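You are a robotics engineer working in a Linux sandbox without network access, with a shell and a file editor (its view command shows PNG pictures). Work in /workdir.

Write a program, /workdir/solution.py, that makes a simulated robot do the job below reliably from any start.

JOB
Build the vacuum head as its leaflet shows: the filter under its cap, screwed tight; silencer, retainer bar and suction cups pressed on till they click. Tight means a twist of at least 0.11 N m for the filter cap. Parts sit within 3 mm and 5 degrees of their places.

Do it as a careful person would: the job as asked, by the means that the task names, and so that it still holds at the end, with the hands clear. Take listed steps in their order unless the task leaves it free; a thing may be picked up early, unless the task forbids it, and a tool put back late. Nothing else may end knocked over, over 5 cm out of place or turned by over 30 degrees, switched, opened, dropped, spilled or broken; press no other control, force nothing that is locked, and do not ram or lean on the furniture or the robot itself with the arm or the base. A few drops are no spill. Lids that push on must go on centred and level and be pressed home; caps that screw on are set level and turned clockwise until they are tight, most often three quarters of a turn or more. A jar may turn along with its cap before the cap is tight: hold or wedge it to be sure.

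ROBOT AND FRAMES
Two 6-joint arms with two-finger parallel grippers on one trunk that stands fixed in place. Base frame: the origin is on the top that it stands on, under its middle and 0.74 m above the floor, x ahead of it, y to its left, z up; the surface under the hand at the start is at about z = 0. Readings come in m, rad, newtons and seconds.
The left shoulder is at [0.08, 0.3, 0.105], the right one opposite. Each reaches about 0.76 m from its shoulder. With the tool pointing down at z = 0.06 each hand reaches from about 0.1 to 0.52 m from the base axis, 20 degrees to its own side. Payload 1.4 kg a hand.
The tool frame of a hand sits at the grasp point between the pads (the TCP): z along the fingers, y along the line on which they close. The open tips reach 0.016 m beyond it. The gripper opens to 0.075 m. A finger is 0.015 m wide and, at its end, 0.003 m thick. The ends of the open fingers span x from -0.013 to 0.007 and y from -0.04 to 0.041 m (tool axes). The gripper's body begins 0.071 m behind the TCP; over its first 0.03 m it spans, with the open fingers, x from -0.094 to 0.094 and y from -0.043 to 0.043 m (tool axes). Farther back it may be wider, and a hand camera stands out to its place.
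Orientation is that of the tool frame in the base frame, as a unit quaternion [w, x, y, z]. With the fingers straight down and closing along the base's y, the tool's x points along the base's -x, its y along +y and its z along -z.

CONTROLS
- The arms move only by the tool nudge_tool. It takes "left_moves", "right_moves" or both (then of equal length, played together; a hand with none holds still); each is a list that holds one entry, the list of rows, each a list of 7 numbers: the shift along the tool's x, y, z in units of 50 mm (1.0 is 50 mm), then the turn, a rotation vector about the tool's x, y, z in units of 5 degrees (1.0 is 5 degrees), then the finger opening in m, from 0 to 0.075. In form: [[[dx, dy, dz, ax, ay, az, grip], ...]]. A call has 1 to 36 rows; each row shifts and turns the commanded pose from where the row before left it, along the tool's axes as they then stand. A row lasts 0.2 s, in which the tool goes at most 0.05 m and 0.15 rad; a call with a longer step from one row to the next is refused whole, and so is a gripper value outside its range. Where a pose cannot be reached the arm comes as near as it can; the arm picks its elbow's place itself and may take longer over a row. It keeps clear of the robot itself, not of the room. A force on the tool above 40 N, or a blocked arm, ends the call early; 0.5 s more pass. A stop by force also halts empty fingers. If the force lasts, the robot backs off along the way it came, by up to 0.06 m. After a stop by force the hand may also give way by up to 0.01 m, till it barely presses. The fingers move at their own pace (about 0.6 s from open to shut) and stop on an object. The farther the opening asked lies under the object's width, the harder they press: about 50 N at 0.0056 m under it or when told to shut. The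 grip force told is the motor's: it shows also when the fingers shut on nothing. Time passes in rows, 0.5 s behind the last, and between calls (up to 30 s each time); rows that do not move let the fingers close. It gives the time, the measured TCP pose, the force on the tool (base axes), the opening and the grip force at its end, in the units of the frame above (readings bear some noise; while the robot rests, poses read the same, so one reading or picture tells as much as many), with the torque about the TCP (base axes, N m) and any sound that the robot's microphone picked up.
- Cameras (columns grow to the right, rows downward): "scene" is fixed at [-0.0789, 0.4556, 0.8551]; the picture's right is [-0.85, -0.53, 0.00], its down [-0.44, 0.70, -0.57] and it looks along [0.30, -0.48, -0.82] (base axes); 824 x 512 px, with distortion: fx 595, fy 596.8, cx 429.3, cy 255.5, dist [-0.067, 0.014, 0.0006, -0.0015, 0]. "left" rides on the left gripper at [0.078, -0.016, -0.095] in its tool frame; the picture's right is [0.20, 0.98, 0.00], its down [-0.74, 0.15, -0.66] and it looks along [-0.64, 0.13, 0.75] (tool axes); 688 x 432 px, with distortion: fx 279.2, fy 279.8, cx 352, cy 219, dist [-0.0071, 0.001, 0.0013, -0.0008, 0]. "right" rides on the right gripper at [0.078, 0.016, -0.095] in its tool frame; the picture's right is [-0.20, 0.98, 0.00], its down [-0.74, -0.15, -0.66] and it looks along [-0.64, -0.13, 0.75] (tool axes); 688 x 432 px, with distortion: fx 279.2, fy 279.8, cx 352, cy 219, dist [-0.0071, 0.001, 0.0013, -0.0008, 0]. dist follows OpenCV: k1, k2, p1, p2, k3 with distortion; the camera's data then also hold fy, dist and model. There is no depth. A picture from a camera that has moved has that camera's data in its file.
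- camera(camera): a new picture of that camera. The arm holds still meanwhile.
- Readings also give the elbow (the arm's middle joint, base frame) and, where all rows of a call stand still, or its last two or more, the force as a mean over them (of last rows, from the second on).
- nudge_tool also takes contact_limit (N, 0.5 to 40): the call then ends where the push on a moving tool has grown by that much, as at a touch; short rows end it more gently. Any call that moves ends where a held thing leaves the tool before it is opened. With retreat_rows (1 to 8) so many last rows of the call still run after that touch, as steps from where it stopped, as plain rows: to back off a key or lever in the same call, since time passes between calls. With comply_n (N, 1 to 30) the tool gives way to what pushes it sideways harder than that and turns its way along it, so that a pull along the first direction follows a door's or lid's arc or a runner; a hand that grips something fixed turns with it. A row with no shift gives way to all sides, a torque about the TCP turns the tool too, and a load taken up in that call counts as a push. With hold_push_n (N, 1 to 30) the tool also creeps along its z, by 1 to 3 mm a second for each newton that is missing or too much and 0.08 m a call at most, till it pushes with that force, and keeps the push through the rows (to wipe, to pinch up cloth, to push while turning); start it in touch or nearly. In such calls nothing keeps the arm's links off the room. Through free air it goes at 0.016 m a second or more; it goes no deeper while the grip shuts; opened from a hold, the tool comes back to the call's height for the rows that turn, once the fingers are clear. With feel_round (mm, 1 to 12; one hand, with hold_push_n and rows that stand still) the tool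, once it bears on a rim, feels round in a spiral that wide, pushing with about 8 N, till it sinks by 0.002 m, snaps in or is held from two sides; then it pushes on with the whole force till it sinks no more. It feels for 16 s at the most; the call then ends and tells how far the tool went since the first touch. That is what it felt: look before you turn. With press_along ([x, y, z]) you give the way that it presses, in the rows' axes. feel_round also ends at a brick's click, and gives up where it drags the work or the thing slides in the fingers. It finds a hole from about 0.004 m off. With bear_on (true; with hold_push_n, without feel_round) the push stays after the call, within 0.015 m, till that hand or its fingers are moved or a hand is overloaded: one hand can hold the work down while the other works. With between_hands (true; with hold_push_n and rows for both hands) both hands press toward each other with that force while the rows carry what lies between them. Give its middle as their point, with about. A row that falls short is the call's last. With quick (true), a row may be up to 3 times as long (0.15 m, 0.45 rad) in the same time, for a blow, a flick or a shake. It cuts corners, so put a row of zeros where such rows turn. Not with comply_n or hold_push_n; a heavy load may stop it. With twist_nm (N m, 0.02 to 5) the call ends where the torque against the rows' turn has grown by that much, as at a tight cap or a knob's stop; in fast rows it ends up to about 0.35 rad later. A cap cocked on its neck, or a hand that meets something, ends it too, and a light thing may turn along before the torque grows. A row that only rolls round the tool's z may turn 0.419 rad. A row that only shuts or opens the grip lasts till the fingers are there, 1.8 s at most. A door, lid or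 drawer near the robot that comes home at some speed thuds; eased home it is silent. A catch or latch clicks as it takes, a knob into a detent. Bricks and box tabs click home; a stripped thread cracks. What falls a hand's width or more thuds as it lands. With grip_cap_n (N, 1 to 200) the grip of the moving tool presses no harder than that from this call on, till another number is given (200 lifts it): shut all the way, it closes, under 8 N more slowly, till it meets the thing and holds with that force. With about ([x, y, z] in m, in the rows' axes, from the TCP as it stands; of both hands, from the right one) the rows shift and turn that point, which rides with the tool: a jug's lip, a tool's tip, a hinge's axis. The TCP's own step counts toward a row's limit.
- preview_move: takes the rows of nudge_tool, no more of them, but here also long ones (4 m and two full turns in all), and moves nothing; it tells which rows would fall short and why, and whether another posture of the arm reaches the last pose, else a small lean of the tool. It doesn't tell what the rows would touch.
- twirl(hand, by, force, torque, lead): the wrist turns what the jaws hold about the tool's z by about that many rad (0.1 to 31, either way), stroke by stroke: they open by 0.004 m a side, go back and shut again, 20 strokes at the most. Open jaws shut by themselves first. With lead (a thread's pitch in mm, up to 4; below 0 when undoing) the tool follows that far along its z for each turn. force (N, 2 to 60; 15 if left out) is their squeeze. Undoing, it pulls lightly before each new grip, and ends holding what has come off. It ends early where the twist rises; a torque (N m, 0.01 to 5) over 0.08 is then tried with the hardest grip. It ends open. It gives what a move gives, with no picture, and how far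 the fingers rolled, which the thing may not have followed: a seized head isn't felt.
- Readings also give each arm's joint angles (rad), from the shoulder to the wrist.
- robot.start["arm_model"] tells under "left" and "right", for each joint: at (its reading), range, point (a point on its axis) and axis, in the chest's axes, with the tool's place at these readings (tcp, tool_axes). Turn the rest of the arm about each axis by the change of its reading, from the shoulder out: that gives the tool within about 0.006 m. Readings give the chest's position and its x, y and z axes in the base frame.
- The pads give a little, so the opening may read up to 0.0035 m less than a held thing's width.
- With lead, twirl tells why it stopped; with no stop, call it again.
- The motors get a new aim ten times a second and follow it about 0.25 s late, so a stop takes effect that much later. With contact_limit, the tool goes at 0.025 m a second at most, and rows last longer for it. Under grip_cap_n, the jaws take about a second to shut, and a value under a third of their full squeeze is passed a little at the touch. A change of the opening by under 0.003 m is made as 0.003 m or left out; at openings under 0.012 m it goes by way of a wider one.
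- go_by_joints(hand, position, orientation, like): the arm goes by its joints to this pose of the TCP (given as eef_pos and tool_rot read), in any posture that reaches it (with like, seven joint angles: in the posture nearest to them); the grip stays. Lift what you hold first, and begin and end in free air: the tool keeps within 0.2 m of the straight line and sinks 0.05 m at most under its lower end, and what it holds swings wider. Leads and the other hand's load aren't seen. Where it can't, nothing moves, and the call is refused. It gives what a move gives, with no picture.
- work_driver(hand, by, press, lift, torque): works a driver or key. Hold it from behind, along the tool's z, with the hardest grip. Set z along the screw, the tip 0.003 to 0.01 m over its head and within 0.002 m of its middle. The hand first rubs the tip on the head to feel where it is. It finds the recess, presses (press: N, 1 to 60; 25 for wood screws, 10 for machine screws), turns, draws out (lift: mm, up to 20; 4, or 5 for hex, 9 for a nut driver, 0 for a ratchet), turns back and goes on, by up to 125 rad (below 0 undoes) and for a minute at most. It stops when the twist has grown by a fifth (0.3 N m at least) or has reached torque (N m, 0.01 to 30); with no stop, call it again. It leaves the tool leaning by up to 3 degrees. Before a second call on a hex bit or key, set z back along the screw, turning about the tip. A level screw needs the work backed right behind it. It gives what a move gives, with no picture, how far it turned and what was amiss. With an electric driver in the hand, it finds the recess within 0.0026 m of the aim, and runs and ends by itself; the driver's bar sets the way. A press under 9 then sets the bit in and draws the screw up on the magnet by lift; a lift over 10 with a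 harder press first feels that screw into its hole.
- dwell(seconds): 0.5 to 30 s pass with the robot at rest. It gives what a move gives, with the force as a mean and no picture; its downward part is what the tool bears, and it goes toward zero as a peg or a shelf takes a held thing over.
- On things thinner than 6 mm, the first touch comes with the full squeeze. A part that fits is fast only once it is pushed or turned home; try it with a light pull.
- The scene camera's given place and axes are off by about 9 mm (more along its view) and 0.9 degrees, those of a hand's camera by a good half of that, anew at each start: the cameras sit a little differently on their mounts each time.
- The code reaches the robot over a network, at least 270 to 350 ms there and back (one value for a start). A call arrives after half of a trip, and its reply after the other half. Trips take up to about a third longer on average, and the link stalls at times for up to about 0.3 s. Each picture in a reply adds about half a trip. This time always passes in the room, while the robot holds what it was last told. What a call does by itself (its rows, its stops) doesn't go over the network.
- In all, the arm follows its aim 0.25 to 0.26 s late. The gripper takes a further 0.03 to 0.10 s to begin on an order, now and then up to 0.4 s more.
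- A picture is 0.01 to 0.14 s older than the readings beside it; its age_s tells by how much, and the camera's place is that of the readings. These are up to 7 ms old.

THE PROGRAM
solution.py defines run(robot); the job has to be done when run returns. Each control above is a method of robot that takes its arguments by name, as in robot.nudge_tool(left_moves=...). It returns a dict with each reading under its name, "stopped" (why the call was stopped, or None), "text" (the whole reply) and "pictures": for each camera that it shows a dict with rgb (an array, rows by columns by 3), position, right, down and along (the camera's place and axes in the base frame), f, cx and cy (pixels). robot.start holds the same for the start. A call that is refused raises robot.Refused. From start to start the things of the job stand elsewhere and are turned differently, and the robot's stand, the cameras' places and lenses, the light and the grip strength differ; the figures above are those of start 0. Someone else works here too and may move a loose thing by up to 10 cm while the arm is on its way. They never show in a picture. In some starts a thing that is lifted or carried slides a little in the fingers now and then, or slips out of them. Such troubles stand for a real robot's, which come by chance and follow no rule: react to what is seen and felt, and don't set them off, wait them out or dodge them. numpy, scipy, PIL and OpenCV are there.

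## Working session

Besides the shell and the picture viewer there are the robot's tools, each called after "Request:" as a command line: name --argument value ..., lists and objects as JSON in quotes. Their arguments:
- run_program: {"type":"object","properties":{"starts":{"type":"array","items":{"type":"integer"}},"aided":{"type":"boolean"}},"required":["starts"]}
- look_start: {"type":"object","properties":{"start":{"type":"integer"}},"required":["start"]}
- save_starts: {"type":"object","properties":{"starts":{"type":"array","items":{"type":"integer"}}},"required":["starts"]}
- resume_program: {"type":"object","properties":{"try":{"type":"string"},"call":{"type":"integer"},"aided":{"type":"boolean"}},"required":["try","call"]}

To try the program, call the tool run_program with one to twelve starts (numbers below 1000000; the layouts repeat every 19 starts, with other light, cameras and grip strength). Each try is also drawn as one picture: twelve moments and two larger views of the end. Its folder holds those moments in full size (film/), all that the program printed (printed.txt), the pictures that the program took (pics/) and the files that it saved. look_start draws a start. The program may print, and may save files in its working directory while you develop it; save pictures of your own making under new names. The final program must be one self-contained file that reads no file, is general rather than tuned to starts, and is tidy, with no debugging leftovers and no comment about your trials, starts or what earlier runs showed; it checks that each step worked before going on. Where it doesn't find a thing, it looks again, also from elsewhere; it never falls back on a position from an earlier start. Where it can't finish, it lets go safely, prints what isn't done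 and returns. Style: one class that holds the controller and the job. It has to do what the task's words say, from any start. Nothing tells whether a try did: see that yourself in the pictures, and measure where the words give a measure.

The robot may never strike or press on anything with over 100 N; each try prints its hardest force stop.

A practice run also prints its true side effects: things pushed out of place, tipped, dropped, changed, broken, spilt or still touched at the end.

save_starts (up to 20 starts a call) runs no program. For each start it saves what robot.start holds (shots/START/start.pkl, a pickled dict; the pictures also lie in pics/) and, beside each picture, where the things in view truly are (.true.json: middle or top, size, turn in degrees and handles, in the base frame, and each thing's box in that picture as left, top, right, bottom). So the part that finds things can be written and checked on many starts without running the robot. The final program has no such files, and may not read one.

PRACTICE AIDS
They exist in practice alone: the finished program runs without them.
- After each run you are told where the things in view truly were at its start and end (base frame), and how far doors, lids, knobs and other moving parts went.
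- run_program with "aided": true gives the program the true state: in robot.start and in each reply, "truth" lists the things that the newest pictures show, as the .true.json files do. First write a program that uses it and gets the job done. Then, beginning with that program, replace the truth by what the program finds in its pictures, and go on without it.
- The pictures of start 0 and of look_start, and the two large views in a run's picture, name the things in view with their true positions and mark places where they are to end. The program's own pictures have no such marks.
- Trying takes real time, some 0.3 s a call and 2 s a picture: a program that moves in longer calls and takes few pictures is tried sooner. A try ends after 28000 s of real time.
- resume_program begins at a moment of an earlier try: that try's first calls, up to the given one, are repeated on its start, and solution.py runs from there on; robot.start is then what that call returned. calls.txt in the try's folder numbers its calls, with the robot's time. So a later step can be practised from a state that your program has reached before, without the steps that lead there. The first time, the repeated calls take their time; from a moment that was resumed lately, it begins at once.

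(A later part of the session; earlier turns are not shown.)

Request:
run_program --starts '[192,196,198,199,200,201,202,203,206,207]' --aided true

```text
start 192: the program ran to its end; ended at 1363 s after 718 calls; force stops 0; side effects: none; picture: runs/034_start192/film.png
truly, at the start (base frame, m): vacuum head body middle [0.344, 0.024, 0.039], turned 167.0 degrees; cup stem middle [0.26, 0.119, 0.008], turned -3.0 degrees; cup stem middle [0.2, 0.156, 0.027], turned 12.0 degrees; cup stem middle [0.344, 0.363, 0.027], turned 179.0 degrees; air filter middle [0.288, -0.142, 0.025], turned 60.0 degrees; retainer bar middle [0.335, 0.254, 0.02], turned -90.0 degrees; suction cup middle [0.372, -0.209, 0.012], turned -24.0 degrees; suction cup middle [0.226, -0.1, 0.012], turned -180.0 degrees; suction cup middle [0.386, -0.163, 0.012], turned -78.0 degrees; suction cup middle [0.267, -0.272, 0.02], turned 161.0 degrees; filter cap middle [0.27, -0.219, 0.025], turned -151.0 degrees; silencer middle [0.348, -0.269, 0.018], turned -143.0 degrees; stem board middle [0.3, 0.254, 0.013], turned -90.0 degrees; cup board middle [0.282, -0.225, 0.01], turned -85.0 degrees; teal t-shirt middle [0.365, -0.481, 0.011], its own corners (two of the hem, then the upper outer ends) [[0.485, -0.457, 0.013], [0.483, -0.522, 0.009], [0.397, -0.551, 0.009], [0.398, -0.408, 0.011]], the middle of its top edge [0.49, -0.478, 0.008], 28% lying open; box leaflet middle [0.621, -0.412, 0.133], turned -90.0 degrees
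truly, at the end (base frame, m): vacuum head body middle [0.345, 0.025, 0.039], turned 167.0 degrees; cup stem middle [0.311, 0.064, 0.076], turned -58.0 degrees; retainer bar middle [0.352, 0.055, 0.075], turned -13.0 degrees; suction cup middle [0.365, 0.051, 0.107], turned -9.0 degrees; suction cup middle [0.393, 0.045, 0.107], turned -178.0 degrees; suction cup middle [0.311, 0.064, 0.107], turned 167.0 degrees; suction cup middle [0.339, 0.058, 0.107], turned -180.0 degrees; filter cap middle [0.373, -0.014, 0.086], turned 160.0 degrees; silencer middle [0.299, 0.004, 0.077], turned -135.0 degrees; yellow t-shirt middle [0.315, 0.519, 0.011], its own corners (two of the hem, then the upper outer ends) [[0.435, 0.543, 0.013], [0.433, 0.478, 0.009], [0.347, 0.449, 0.009], [0.348, 0.592, 0.011]], the middle of its top edge [0.44, 0.522, 0.008], 27% lying open; teal t-shirt middle [0.365, -0.481, 0.011], its own corners (two of the hem, then the upper outer ends) [[0.485, -0.457, 0.013], [0.483, -0.522, 0.009], [0.397, -0.551, 0.009], [0.398, -0.408, 0.011]], the middle of its top edge [0.49, -0.478, 0.008], 28% lying open; stem board middle [0.3, 0.254, 0.013], turned -90.0 degrees; cup board middle [0.282, -0.225, 0.01], turned -85.0 degrees; backup pack leaflet middle [0.621, 0.452, 0.133], turned -90.0 degrees; box leaflet middle [0.621, -0.412, 0.133], turned -90.0 degrees
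The vacuum head is built.

start 196: the program ran to its end; ended at 1877 s after 1055 calls; force stops 0; side effects: none; picture: runs/034_start196/film.png
truly, at the start (base frame, m): vacuum head body middle [0.266, 0.051, 0.039], turned -16.0 degrees; cup stem middle [0.326, 0.379, 0.027], turned 101.0 degrees; cup stem middle [0.283, 0.297, 0.035], turned 16.0 degrees; cup stem middle [0.371, 0.257, 0.027], turned 165.0 degrees; air filter middle [0.346, -0.159, 0.025], turned 90.0 degrees; retainer bar middle [0.325, 0.26, 0.02], turned -90.0 degrees; suction cup middle [0.287, -0.155, 0.02], turned -168.0 degrees; suction cup middle [0.231, -0.127, 0.02], turned -105.0 degrees; suction cup middle [0.359, -0.329, 0.012], turned -4.0 degrees; suction cup middle [0.38, -0.205, 0.012], turned 59.0 degrees; filter cap middle [0.26, -0.259, 0.024], turned 90.0 degrees; silencer middle [0.322, -0.081, 0.01], turned -38.0 degrees; stem board middle [0.29, 0.26, 0.013], turned -90.0 degrees; cup board middle [0.29, -0.22, 0.01], turned -90.0 degrees; teal t-shirt middle [0.365, -0.481, 0.011], its own corners (two of the hem, then the upper outer ends) [[0.485, -0.457, 0.013], [0.483, -0.522, 0.009], [0.397, -0.551, 0.009], [0.398, -0.408, 0.011]], the middle of its top edge [0.49, -0.478, 0.008], 28% lying open; box leaflet middle [0.621, -0.412, 0.133], turned -90.0 degrees
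truly, at the end (base frame, m): vacuum head body middle [0.266, 0.051, 0.039], turned -16.0 degrees; cup stem middle [0.244, 0.026, 0.076], turned -7.0 degrees; cup stem middle [0.217, 0.032, 0.076], turned -1.0 degrees; retainer bar middle [0.257, 0.021, 0.075], turned -16.0 degrees; suction cup middle [0.297, 0.009, 0.107], turned 133.0 degrees; suction cup middle [0.217, 0.033, 0.107], turned -132.0 degrees; suction cup middle [0.27, 0.018, 0.107], turned 62.0 degrees; suction cup middle [0.244, 0.026, 0.107], turned 94.0 degrees; filter cap middle [0.239, 0.091, 0.086], turned -75.0 degrees; silencer middle [0.313, 0.07, 0.077], turned -120.0 degrees; yellow t-shirt middle [0.315, 0.519, 0.011], its own corners (two of the hem, then the upper outer ends) [[0.435, 0.543, 0.013], [0.433, 0.478, 0.009], [0.347, 0.449, 0.009], [0.348, 0.592, 0.011]], the middle of its top edge [0.44, 0.522, 0.008], 27% lying open; teal t-shirt middle [0.365, -0.481, 0.011], its own corners (two of the hem, then the upper outer ends) [[0.485, -0.457, 0.013], [0.483, -0.522, 0.009], [0.397, -0.551, 0.009], [0.398, -0.408, 0.011]], the middle of its top edge [0.49, -0.478, 0.008], 28% lying open; stem board middle [0.29, 0.26, 0.013], turned -90.0 degrees; cup board middle [0.29, -0.22, 0.01], turned -90.0 degrees; box leaflet middle [0.621, -0.412, 0.133], turned -90.0 degrees; backup pack leaflet middle [0.621, 0.452, 0.133], turned -90.0 degrees
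filter cap: it has slid in the fingers
filter cap: it does not go into its place
suction cup: it is no longer there
The vacuum head is built.

start 198: the program ran to its end; ended at 1414 s after 796 calls; force stops 0; side effects: none; picture: runs/034_start198/film.png
truly, at the start (base frame, m): vacuum head body middle [0.373, 0.018, 0.039], turned -71.0 degrees; cup stem middle [0.382, 0.366, 0.027], turned 13.0 degrees; cup stem middle [0.347, 0.169, 0.027], turned 148.0 degrees; cup stem middle [0.368, 0.214, 0.027], turned -77.0 degrees; cup stem middle [0.283, 0.183, 0.035], turned -12.0 degrees; air filter middle [0.283, -0.087, 0.009], turned 180.0 degrees; retainer bar middle [0.336, 0.264, 0.02], turned -110.0 degrees; suction cup middle [0.263, -0.28, 0.02], turned 17.0 degrees; suction cup middle [0.335, -0.337, 0.012], turned -3.0 degrees; suction cup middle [0.262, -0.244, 0.02], turned 90.0 degrees; suction cup middle [0.286, -0.337, 0.012], turned -179.0 degrees; filter cap middle [0.391, -0.232, 0.021], turned -14.0 degrees; silencer middle [0.386, -0.201, 0.01], turned 124.0 degrees; stem board middle [0.303, 0.276, 0.013], turned -110.0 degrees; cup board middle [0.29, -0.22, 0.01], turned -90.0 degrees; teal t-shirt middle [0.365, -0.481, 0.011], its own corners (two of the hem, then the upper outer ends) [[0.485, -0.457, 0.013], [0.483, -0.522, 0.009], [0.397, -0.551, 0.009], [0.398, -0.408, 0.011]], the middle of its top edge [0.49, -0.478, 0.008], 28% lying open
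truly, at the end (base frame, m): vacuum head body middle [0.373, 0.018, 0.039], turned -71.0 degrees; cup stem middle [0.357, -0.032, 0.076], turned -87.0 degrees; cup stem middle [0.348, -0.006, 0.076], turned 78.0 degrees; cup stem middle [0.339, 0.021, 0.076], turned -150.0 degrees; cup stem middle [0.33, 0.048, 0.076], turned -85.0 degrees; retainer bar middle [0.343, 0.008, 0.075], turned -71.0 degrees; suction cup middle [0.339, 0.021, 0.107], turned -146.0 degrees; suction cup middle [0.357, -0.032, 0.107], turned -149.0 degrees; suction cup middle [0.348, -0.006, 0.107], turned -72.0 degrees; suction cup middle [0.33, 0.048, 0.107], turned 139.0 degrees; filter cap middle [0.391, 0.062, 0.086], turned 94.0 degrees; silencer middle [0.415, -0.01, 0.077], turned 174.0 degrees; yellow t-shirt middle [0.315, 0.519, 0.011], its own corners (two of the hem, then the upper outer ends) [[0.435, 0.543, 0.013], [0.433, 0.478, 0.009], [0.347, 0.449, 0.009], [0.348, 0.592, 0.011]], the middle of its top edge [0.44, 0.522, 0.008], 27% lying open; teal t-shirt middle [0.365, -0.481, 0.011], its own corners (two of the hem, then the upper outer ends) [[0.485, -0.457, 0.013], [0.483, -0.522, 0.009], [0.397, -0.551, 0.009], [0.398, -0.408, 0.011]], the middle of its top edge [0.49, -0.478, 0.008], 28% lying open; stem board middle [0.303, 0.276, 0.013], turned -110.0 degrees; cup board middle [0.289, -0.219, 0.01], turned -91.0 degrees
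The vacuum head is built.

start 199: the program ran to its end; ended at 1484 s after 833 calls; force stops 0; side effects: none; picture: runs/034_start199/film.png
truly, at the start (base frame, m): vacuum head body middle [0.353, 0.009, 0.039], turned 172.0 degrees; cup stem middle [0.354, 0.282, 0.027], turned -141.0 degrees; cup stem middle [0.303, 0.376, 0.027], turned -2.0 degrees; cup stem middle [0.357, 0.236, 0.027], turned -68.0 degrees; cup stem middle [0.335, 0.353, 0.035], turned 25.0 degrees; air filter middle [0.371, -0.107, 0.017], turned 161.0 degrees; retainer bar middle [0.314, 0.254, 0.02], turned -88.0 degrees; suction cup middle [0.293, -0.192, 0.02], turned 113.0 degrees; suction cup middle [0.31, -0.094, 0.01], turned -111.0 degrees; suction cup middle [0.259, -0.341, 0.012], turned 77.0 degrees; suction cup middle [0.403, -0.151, 0.012], turned 119.0 degrees; filter cap middle [0.387, -0.25, 0.016], turned -80.0 degrees; silencer middle [0.339, -0.336, 0.01], turned -95.0 degrees; stem board middle [0.279, 0.252, 0.013], turned -88.0 degrees; cup board middle [0.29, -0.22, 0.01], turned -90.0 degrees; teal t-shirt middle [0.365, -0.481, 0.011], its own corners (two of the hem, then the upper outer ends) [[0.485, -0.457, 0.013], [0.483, -0.522, 0.009], [0.397, -0.551, 0.009], [0.398, -0.408, 0.011]], the middle of its top edge [0.49, -0.478, 0.008], 28% lying open
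truly, at the end (base frame, m): vacuum head body middle [0.353, 0.009, 0.039], turned 172.0 degrees; cup stem middle [0.371, 0.038, 0.076], turned 108.0 degrees; cup stem middle [0.344, 0.042, 0.076], turned -144.0 degrees; cup stem middle [0.399, 0.034, 0.076], turned -108.0 degrees; cup stem middle [0.317, 0.046, 0.076], turned -30.0 degrees; retainer bar middle [0.358, 0.04, 0.075], turned -8.0 degrees; suction cup middle [0.399, 0.034, 0.107], turned 135.0 degrees; suction cup middle [0.344, 0.042, 0.107], turned 3.0 degrees; suction cup middle [0.371, 0.038, 0.107], turned -5.0 degrees; suction cup middle [0.317, 0.046, 0.107], turned -91.0 degrees; filter cap middle [0.385, -0.027, 0.086], turned -97.0 degrees; silencer middle [0.309, -0.016, 0.077], turned -8.0 degrees; yellow t-shirt middle [0.315, 0.519, 0.011], its own corners (two of the hem, then the upper outer ends) [[0.435, 0.543, 0.013], [0.433, 0.478, 0.009], [0.347, 0.449, 0.009], [0.348, 0.592, 0.011]], the middle of its top edge [0.44, 0.522, 0.008], 27% lying open; teal t-shirt middle [0.365, -0.481, 0.011], its own corners (two of the hem, then the upper outer ends) [[0.485, -0.457, 0.013], [0.483, -0.522, 0.009], [0.397, -0.551, 0.009], [0.398, -0.408, 0.011]], the middle of its top edge [0.49, -0.478, 0.008], 28% lying open; stem board middle [0.279, 0.252, 0.013], turned -88.0 degrees; cup board middle [0.29, -0.22, 0.01], turned -90.0 degrees
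The vacuum head is built.

start 200: the program ran to its end; ended at 1531 s after 815 calls; force stops 0; side effects: none; picture: runs/034_start200/film.png
truly, at the start (base frame, m): vacuum head body middle [0.346, 0.015, 0.039], turned -18.0 degrees; cup stem middle [0.198, 0.167, 0.027], turned -159.0 degrees; cup stem middle [0.327, 0.345, 0.02], turned 56.0 degrees; cup stem middle [0.351, 0.137, 0.008], turned -126.0 degrees; cup stem middle [0.295, 0.397, 0.008], turned -12.0 degrees; air filter middle [0.378, -0.321, 0.017], turned 113.0 degrees; retainer bar middle [0.32, 0.258, 0.02], turned -96.0 degrees; suction cup middle [0.278, -0.144, 0.02], turned -148.0 degrees; suction cup middle [0.266, -0.31, 0.02], turned -117.0 degrees; suction cup middle [0.361, -0.08, 0.012], turned -137.0 degrees; filter cap middle [0.418, -0.245, 0.017], turned -16.0 degrees; silencer middle [0.216, -0.101, 0.01], turned 82.0 degrees; stem board middle [0.285, 0.262, 0.013], turned -96.0 degrees; cup board middle [0.29, -0.22, 0.01], turned -90.0 degrees; teal t-shirt middle [0.365, -0.481, 0.011], its own corners (two of the hem, then the upper outer ends) [[0.485, -0.457, 0.013], [0.483, -0.522, 0.009], [0.397, -0.551, 0.009], [0.398, -0.408, 0.011]], the middle of its top edge [0.49, -0.478, 0.008], 28% lying open; box leaflet middle [0.621, -0.412, 0.133], turned -90.0 degrees
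truly, at the end (base frame, m): vacuum head body middle [0.346, 0.015, 0.039], turned -18.0 degrees; retainer bar middle [0.336, -0.014, 0.075], turned -18.0 degrees; suction cup middle [0.296, -0.001, 0.107], turned 66.0 degrees; suction cup middle [0.349, -0.019, 0.107], turned 148.0 degrees; suction cup middle [0.323, -0.01, 0.107], turned 150.0 degrees; suction cup middle [0.376, -0.027, 0.107], turned 134.0 degrees; filter cap middle [0.321, 0.056, 0.086], turned -124.0 degrees; silencer middle [0.393, 0.032, 0.077], turned -33.0 degrees; yellow t-shirt middle [0.315, 0.519, 0.011], its own corners (two of the hem, then the upper outer ends) [[0.435, 0.543, 0.013], [0.433, 0.478, 0.009], [0.347, 0.449, 0.009], [0.348, 0.592, 0.011]], the middle of its top edge [0.44, 0.522, 0.008], 27% lying open; teal t-shirt middle [0.365, -0.481, 0.011], its own corners (two of the hem, then the upper outer ends) [[0.485, -0.457, 0.013], [0.483, -0.522, 0.009], [0.397, -0.551, 0.009], [0.398, -0.408, 0.011]], the middle of its top edge [0.49, -0.478, 0.008], 28% lying open; stem board middle [0.285, 0.262, 0.013], turned -96.0 degrees; cup board middle [0.29, -0.22, 0.01], turned -90.0 degrees; backup pack leaflet middle [0.621, 0.452, 0.133], turned -90.0 degrees; box leaflet middle [0.621, -0.412, 0.133], turned -90.0 degrees
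filter cap: it is no longer there
The vacuum head is built.

start 201: the program ran to its end; ended at 1959 s after 1204 calls; force stops 0; side effects: none; picture: runs/034_start201/film.png
truly, at the start (base frame, m): vacuum head body middle [0.369, 0.054, 0.039], turned 14.0 degrees; cup stem middle [0.305, 0.336, 0.026], turned -104.0 degrees; cup stem middle [0.358, 0.206, 0.027], turned 84.0 degrees; cup stem middle [0.261, 0.288, 0.037], turned 85.0 degrees; cup stem middle [0.318, 0.214, 0.035], turned 117.0 degrees; air filter middle [0.255, -0.205, 0.025], turned -26.0 degrees; retainer bar middle [0.327, 0.305, 0.02], turned -97.0 degrees; suction cup middle [0.373, -0.215, 0.012], turned 150.0 degrees; suction cup middle [0.38, -0.079, 0.012], turned 15.0 degrees; suction cup middle [0.442, -0.291, 0.012], turned 82.0 degrees; suction cup middle [0.262, -0.242, 0.02], turned 90.0 degrees; filter cap middle [0.322, -0.17, 0.029], turned 90.0 degrees; silencer middle [0.343, -0.317, 0.01], turned 121.0 degrees; stem board middle [0.291, 0.309, 0.013], turned -95.0 degrees; teal t-shirt middle [0.365, -0.431, 0.011], its own corners (two of the hem, then the upper outer ends) [[0.485, -0.407, 0.013], [0.483, -0.472, 0.009], [0.397, -0.501, 0.009], [0.398, -0.358, 0.011]], the middle of its top edge [0.49, -0.428, 0.008], 28% lying open; cup board middle [0.29, -0.17, 0.01], turned -90.0 degrees
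truly, at the end (base frame, m): vacuum head body middle [0.369, 0.054, 0.039], turned 14.0 degrees; cup stem middle [0.417, 0.034, 0.076], turned -96.0 degrees; cup stem middle [0.39, 0.027, 0.076], turned 101.0 degrees; cup stem middle [0.335, 0.014, 0.076], turned -78.0 degrees; retainer bar middle [0.376, 0.024, 0.075], turned 13.0 degrees; suction cup middle [0.373, -0.215, 0.012], turned 150.0 degrees; suction cup middle [0.363, 0.021, 0.107], turned 45.0 degrees; suction cup middle [0.442, -0.291, 0.012], turned 82.0 degrees; suction cup middle [0.335, 0.014, 0.107], turned 105.0 degrees; filter cap middle [0.326, 0.075, 0.086], turned 120.0 degrees; silencer middle [0.4, 0.093, 0.077], turned -179.0 degrees; stem board middle [0.291, 0.309, 0.013], turned -95.0 degrees; teal t-shirt middle [0.365, -0.431, 0.011], its own corners (two of the hem, then the upper outer ends) [[0.485, -0.407, 0.013], [0.483, -0.472, 0.009], [0.397, -0.501, 0.009], [0.398, -0.358, 0.011]], the middle of its top edge [0.49, -0.428, 0.008], 27% lying open; yellow t-shirt middle [0.315, 0.569, 0.011], its own corners (two of the hem, then the upper outer ends) [[0.435, 0.593, 0.013], [0.433, 0.528, 0.009], [0.347, 0.499, 0.009], [0.348, 0.642, 0.011]], the middle of its top edge [0.44, 0.572, 0.008], 27% lying open; cup board middle [0.29, -0.17, 0.01], turned -90.0 degrees; backup pack leaflet middle [0.621, 0.502, 0.133], turned -90.0 degrees
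stem: the fingers did not get hold of it
stem: it has shifted in the fingers
suction cup: it has not clicked home
suction cup: it has not clicked home
suction cup: it has not clicked home
suction cup: it has not clicked home
suction cup: it has not clicked home
suction cup: it has not clicked home
suction cup: it has not clicked home
suction cup: it has not clicked home
suction cup: it has not clicked home
suction cup: it has not clicked home
suction cup: it has not clicked home
suction cup: it has not clicked home
suction cup: it has not clicked home
suction cup: it has not clicked home
Not done: suction cup, suction cup, suction cup

start 202: the program ran to its end; ended at 1570 s after 890 calls; force stops 0; side effects: none; picture: runs/034_start202/film.png
truly, at the start (base frame, m): vacuum head body middle [0.232, -0.091, 0.039], turned 0.0 degrees; cup stem middle [0.295, 0.257, 0.037], turned 57.0 degrees; cup stem middle [0.311, 0.206, 0.026], turned -93.0 degrees; cup stem middle [0.243, 0.176, 0.037], turned 57.0 degrees; cup stem middle [0.171, 0.05, 0.008], turned 139.0 degrees; air filter middle [0.276, -0.297, 0.025], turned 90.0 degrees; retainer bar middle [0.31, 0.161, 0.02], turned -126.0 degrees; suction cup middle [0.228, -0.441, 0.012], turned 80.0 degrees; suction cup middle [0.246, -0.222, 0.02], turned 87.0 degrees; suction cup middle [0.208, -0.332, 0.02], turned 111.0 degrees; filter cap middle [0.335, -0.334, 0.016], turned 13.0 degrees; silencer middle [0.345, -0.244, 0.01], turned -13.0 degrees; backup pack leaflet middle [0.571, 0.352, 0.133], turned -90.0 degrees; cup board middle [0.24, -0.32, 0.01], turned -90.0 degrees; stem board middle [0.279, 0.181, 0.013], turned -123.0 degrees; yellow t-shirt middle [0.265,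 0.419, 0.011], its own corners (two of the hem, then the upper outer ends) [[0.385, 0.443, 0.013], [0.383, 0.378, 0.009], [0.297, 0.349, 0.009], [0.298, 0.492, 0.011]], the middle of its top edge [0.39, 0.422, 0.008], 27% lying open
truly, at the end (base frame, m): vacuum head body middle [0.232, -0.091, 0.039], turned 0.0 degrees; cup stem middle [0.19, -0.122, 0.076], turned 27.0 degrees; cup stem middle [0.246, -0.122, 0.076], turned -47.0 degrees; cup stem middle [0.218, -0.122, 0.076], turned 58.0 degrees; cup stem middle [0.274, -0.122, 0.076], turned -78.0 degrees; retainer bar middle [0.232, -0.122, 0.075], turned 1.0 degrees; suction cup middle [0.246, -0.122, 0.107], turned -59.0 degrees; suction cup middle [0.274, -0.122, 0.107], turned -75.0 degrees; suction cup middle [0.19, -0.122, 0.107], turned 101.0 degrees; suction cup middle [0.218, -0.122, 0.107], turned -158.0 degrees; filter cap middle [0.196, -0.06, 0.086], turned -135.0 degrees; silencer middle [0.272, -0.06, 0.077], turned 61.0 degrees; yellow t-shirt middle [0.265, 0.419, 0.011], its own corners (two of the hem, then the upper outer ends) [[0.385, 0.443, 0.013], [0.383, 0.378, 0.009], [0.297, 0.349, 0.009], [0.298, 0.492, 0.011]], the middle of its top edge [0.39, 0.422, 0.008], 27% lying open; cup board middle [0.24, -0.32, 0.01], turned -90.0 degrees; teal t-shirt middle [0.315, -0.581, 0.011], its own corners (two of the hem, then the upper outer ends) [[0.435, -0.557, 0.013], [0.433, -0.622, 0.009], [0.347, -0.651, 0.009], [0.348, -0.508, 0.011]], the middle of its top edge [0.44, -0.578, 0.008], 28% lying open; stem board middle [0.279, 0.181, 0.013], turned -123.0 degrees
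suction cup: the way is blocked
suction cup: it does not show in the fingers
suction cup: it does not show in the fingers
The vacuum head is built.

start 203: the program ran to its end; ended at 1383 s after 740 calls; force stops 0; side effects: none; picture: runs/034_start203/film.png
truly, at the start (base frame, m): vacuum head body middle [0.205, -0.027, 0.039], turned 86.0 degrees; cup stem middle [0.182, 0.097, 0.027], turned 93.0 degrees; cup stem middle [0.293, 0.259, 0.027], turned -42.0 degrees; cup stem middle [0.27, 0.317, 0.035], turned 29.0 degrees; air filter middle [0.28, -0.291, 0.025], turned 74.0 degrees; retainer bar middle [0.244, 0.223, 0.02], turned -99.0 degrees; suction cup middle [0.206, -0.18, 0.02], turned 126.0 degrees; suction cup middle [0.328, -0.209, 0.012], turned 77.0 degrees; suction cup middle [0.307, -0.151, 0.012], turned 101.0 degrees; suction cup middle [0.239, -0.304, 0.02], turned -160.0 degrees; filter cap middle [0.149, -0.161, 0.017], turned 86.0 degrees; silencer middle [0.309, -0.385, 0.01], turned 30.0 degrees; backup pack leaflet middle [0.571, 0.402, 0.133], turned -90.0 degrees; cup board middle [0.24, -0.27, 0.01], turned -90.0 degrees; box leaflet middle [0.571, -0.462, 0.133], turned -90.0 degrees; stem board middle [0.21, 0.229, 0.013], turned -99.0 degrees
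truly, at the end (base frame, m): vacuum head body middle [0.205, -0.027, 0.039], turned 86.0 degrees; cup stem middle [0.233, -0.071, 0.076], turned 179.0 degrees; cup stem middle [0.237, -0.016, 0.076], turned -68.0 degrees; cup stem middle [0.239, 0.012, 0.076], turned -61.0 degrees; cup stem middle [0.235, -0.043, 0.076], turned -5.0 degrees; retainer bar middle [0.236, -0.03, 0.075], turned -94.0 degrees; suction cup middle [0.239, 0.012, 0.107], turned 118.0 degrees; suction cup middle [0.233, -0.071, 0.107], turned 162.0 degrees; suction cup middle [0.237, -0.016, 0.107], turned 112.0 degrees; suction cup middle [0.235, -0.043, 0.107], turned -164.0 degrees; filter cap middle [0.172, -0.061, 0.086], turned -154.0 degrees; silencer middle [0.177, 0.015, 0.077], turned -47.0 degrees; yellow t-shirt middle [0.265, 0.469, 0.011], its own corners (two of the hem, then the upper outer ends) [[0.385, 0.493, 0.013], [0.383, 0.428, 0.009], [0.297, 0.399, 0.009], [0.298, 0.542, 0.011]], the middle of its top edge [0.39, 0.472, 0.008], 27% lying open; teal t-shirt middle [0.315, -0.531, 0.011], its own corners (two of the hem, then the upper outer ends) [[0.435, -0.507, 0.013], [0.433, -0.572, 0.009], [0.347, -0.601, 0.009], [0.348, -0.458, 0.011]], the middle of its top edge [0.44, -0.528, 0.008], 28% lying open; cup board middle [0.24, -0.27, 0.01], turned -90.0 degrees; stem board middle [0.21, 0.229, 0.013], turned -99.0 degrees
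filter cap: the way is blocked
The vacuum head is built.

start 206: the program ran to its end; ended at 1300 s after 705 calls; force stops 0; side effects: none; picture: runs/034_start206/film.png
truly, at the start (base frame, m): vacuum head body middle [0.369, 0.008, 0.039], turned -143.0 degrees; cup stem middle [0.377, 0.297, 0.027], turned -72.0 degrees; cup stem middle [0.295, 0.358, 0.035], turned -3.0 degrees; cup stem middle [0.372, 0.189, 0.027], turned -149.0 degrees; cup stem middle [0.247, 0.153, 0.027], turned -149.0 degrees; air filter middle [0.379, -0.262, 0.017], turned -11.0 degrees; retainer bar middle [0.325, 0.26, 0.02], turned -90.0 degrees; suction cup middle [0.253, -0.34, 0.012], turned 149.0 degrees; suction cup middle [0.359, -0.308, 0.02], turned -123.0 degrees; filter cap middle [0.304, -0.211, 0.025], turned 133.0 degrees; silencer middle [0.356, -0.186, 0.018], turned -156.0 degrees; stem board middle [0.29, 0.26, 0.013], turned -90.0 degrees; cup board middle [0.29, -0.22, 0.01], turned -90.0 degrees; teal t-shirt middle [0.365, -0.481, 0.011], its own corners (two of the hem, then the upper outer ends) [[0.485, -0.457, 0.013], [0.483, -0.522, 0.009], [0.397, -0.551, 0.009], [0.398, -0.408, 0.011]], the middle of its top edge [0.49, -0.478, 0.008], 28% lying open; box leaflet middle [0.621, -0.412, 0.133], turned -90.0 degrees; yellow t-shirt middle [0.315, 0.519, 0.011], its own corners (two of the hem, then the upper outer ends) [[0.435, 0.543, 0.013], [0.433, 0.478, 0.009], [0.347, 0.449, 0.009], [0.348, 0.592, 0.011]], the middle of its top edge [0.44, 0.522, 0.008], 27% lying open
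truly, at the end (base frame, m): vacuum head body middle [0.369, 0.009, 0.039], turned -143.0 degrees; cup stem middle [0.339, 0.025, 0.076], turned 70.0 degrees; cup stem middle [0.384, 0.058, 0.076], turned -9.0 degrees; cup stem middle [0.317, 0.008, 0.076], turned 8.0 degrees; retainer bar middle [0.351, 0.033, 0.075], turned 37.0 degrees; suction cup middle [0.362, 0.042, 0.107], turned -81.0 degrees; suction cup middle [0.339, 0.025, 0.107], turned 97.0 degrees; suction cup middle [0.317, 0.008, 0.107], turned -145.0 degrees; suction cup middle [0.384, 0.058, 0.107], turned -78.0 degrees; filter cap middle [0.417, 0.005, 0.086], turned -86.0 degrees; silencer middle [0.356, -0.04, 0.077], turned -177.0 degrees; yellow t-shirt middle [0.315, 0.519, 0.011], its own corners (two of the hem, then the upper outer ends) [[0.435, 0.543, 0.013], [0.433, 0.478, 0.009], [0.347, 0.449, 0.009], [0.348, 0.592, 0.011]], the middle of its top edge [0.44, 0.522, 0.008], 27% lying open; stem board middle [0.29, 0.26, 0.013], turned -90.0 degrees; teal t-shirt middle [0.365, -0.481, 0.011], its own corners (two of the hem, then the upper outer ends) [[0.485, -0.457, 0.013], [0.483, -0.522, 0.009], [0.397, -0.551, 0.009], [0.398, -0.408, 0.011]], the middle of its top edge [0.49, -0.478, 0.008], 28% lying open; cup board middle [0.29, -0.22, 0.01], turned -90.0 degrees; backup pack leaflet middle [0.621, 0.452, 0.133], turned -90.0 degrees
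The vacuum head is built.

start 207: the program ran to its end; ended at 1447 s after 809 calls; force stops 0; side effects: none; picture: runs/034_start207/film.png
truly, at the start (base frame, m): vacuum head body middle [0.343, 0.001, 0.039], turned -150.0 degrees; cup stem middle [0.26, 0.378, 0.027], turned -75.0 degrees; cup stem middle [0.377, 0.144, 0.027], turned 40.0 degrees; cup stem middle [0.318, 0.142, 0.027], turned -58.0 degrees; cup stem middle [0.319, 0.369, 0.027], turned -67.0 degrees; air filter middle [0.272, -0.308, 0.025], turned 98.0 degrees; retainer bar middle [0.325, 0.26, 0.02], turned -90.0 degrees; suction cup middle [0.199, -0.121, 0.012], turned 161.0 degrees; suction cup middle [0.285, -0.261, 0.02], turned -92.0 degrees; suction cup middle [0.348, -0.34, 0.012], turned 71.0 degrees; filter cap middle [0.388, -0.327, 0.017], turned -75.0 degrees; silencer middle [0.381, -0.234, 0.01], turned 130.0 degrees; stem board middle [0.29, 0.26, 0.013], turned -90.0 degrees; cup board middle [0.29, -0.22, 0.01], turned -90.0 degrees; teal t-shirt middle [0.365, -0.481, 0.011], its own corners (two of the hem, then the upper outer ends) [[0.485, -0.457, 0.013], [0.483, -0.522, 0.009], [0.397, -0.551, 0.009], [0.398, -0.408, 0.011]], the middle of its top edge [0.49, -0.478, 0.008], 28% lying open; box leaflet middle [0.621, -0.412, 0.133], turned -90.0 degrees
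truly, at the end (base frame, m): vacuum head body middle [0.343, 0.001, 0.039], turned -150.0 degrees; cup stem middle [0.364, 0.049, 0.076], turned -105.0 degrees; cup stem middle [0.315, 0.021, 0.076], turned -107.0 degrees; cup stem middle [0.339, 0.035, 0.076], turned 93.0 degrees; cup stem middle [0.291, 0.007, 0.076], turned 67.0 degrees; retainer bar middle [0.327, 0.028, 0.075], turned 30.0 degrees; suction cup middle [0.364, 0.049, 0.107], turned -137.0 degrees; suction cup middle [0.339, 0.035, 0.107], turned 159.0 degrees; suction cup middle [0.291, 0.007, 0.107], turned -135.0 degrees; suction cup middle [0.315, 0.021, 0.107], turned 14.0 degrees; filter cap middle [0.389, -0.008, 0.086], turned 138.0 degrees; silencer middle [0.323, -0.046, 0.077], turned 176.0 degrees; yellow t-shirt middle [0.315, 0.519, 0.011], its own corners (two of the hem, then the upper outer ends) [[0.435, 0.543, 0.013], [0.433, 0.478, 0.009], [0.347, 0.449, 0.009], [0.348, 0.592, 0.011]], the middle of its top edge [0.44, 0.522, 0.008], 27% lying open; teal t-shirt middle [0.365, -0.481, 0.011], its own corners (two of the hem, then the upper outer ends) [[0.485, -0.457, 0.013], [0.483, -0.522, 0.009], [0.397, -0.551, 0.009], [0.398, -0.408, 0.011]], the middle of its top edge [0.49, -0.478, 0.008], 28% lying open; stem board middle [0.29, 0.26, 0.013], turned -90.0 degrees; cup board middle [0.29, -0.22, 0.01], turned -90.0 degrees
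The vacuum head is built.
```

```bash
cd /workdir; ls; ls runs | tail -15; cat lg.sh
```

```text
__pycache__
ba.py
build.py
dev.py
ed.py
exp.py
harness.py
kin.py
lg.sh
mont.py
pics
runs
shots
solution.py
src
start0
survey.txt
sv.py
t1.py
t10.py
t11.py
t12.py
t13.py
t14.py
t15.py
t16.py
t17.py
t18.py
t19.py
t2.py
t20.py
t21.py
t22.py
t23.py
t24.py
t25.py
t26.py
t27.py
t28.py
t3.py
t30.py
t31.py
t32.py
t33.py
t34.py
t35.py
t36.py
t37.py
t38.py
t39.py
t4.py
t40.py
t41.py
t42.py
t43.py
t44.py
t45.py
t46.py
t47.py
t48.py
t49.py
t5.py
t50.py
t51.py
t52.py
t53.py
t54.py
t55.py
t56.py
t57.py
t58.py
t59.py
t6.py
t7.py
t8.py
t9.py
tmp
tr.py
v.py
vh.py
vis0.py
032_start3
032_start4
032_start5
032_start7
033_start15
034_start192
034_start196
034_start198
034_start199
034_start200
034_start201
034_start202
034_start203
034_start206
034_start207
#!/bin/bash
# short log of a run
grep -v ' lag \[' runs/$1/out.txt | grep -v ' watch ' | grep -v ' lower ' | grep -v ' insert ' | grep -v ' mount_part ' | cut -c1-${2:-170}
```

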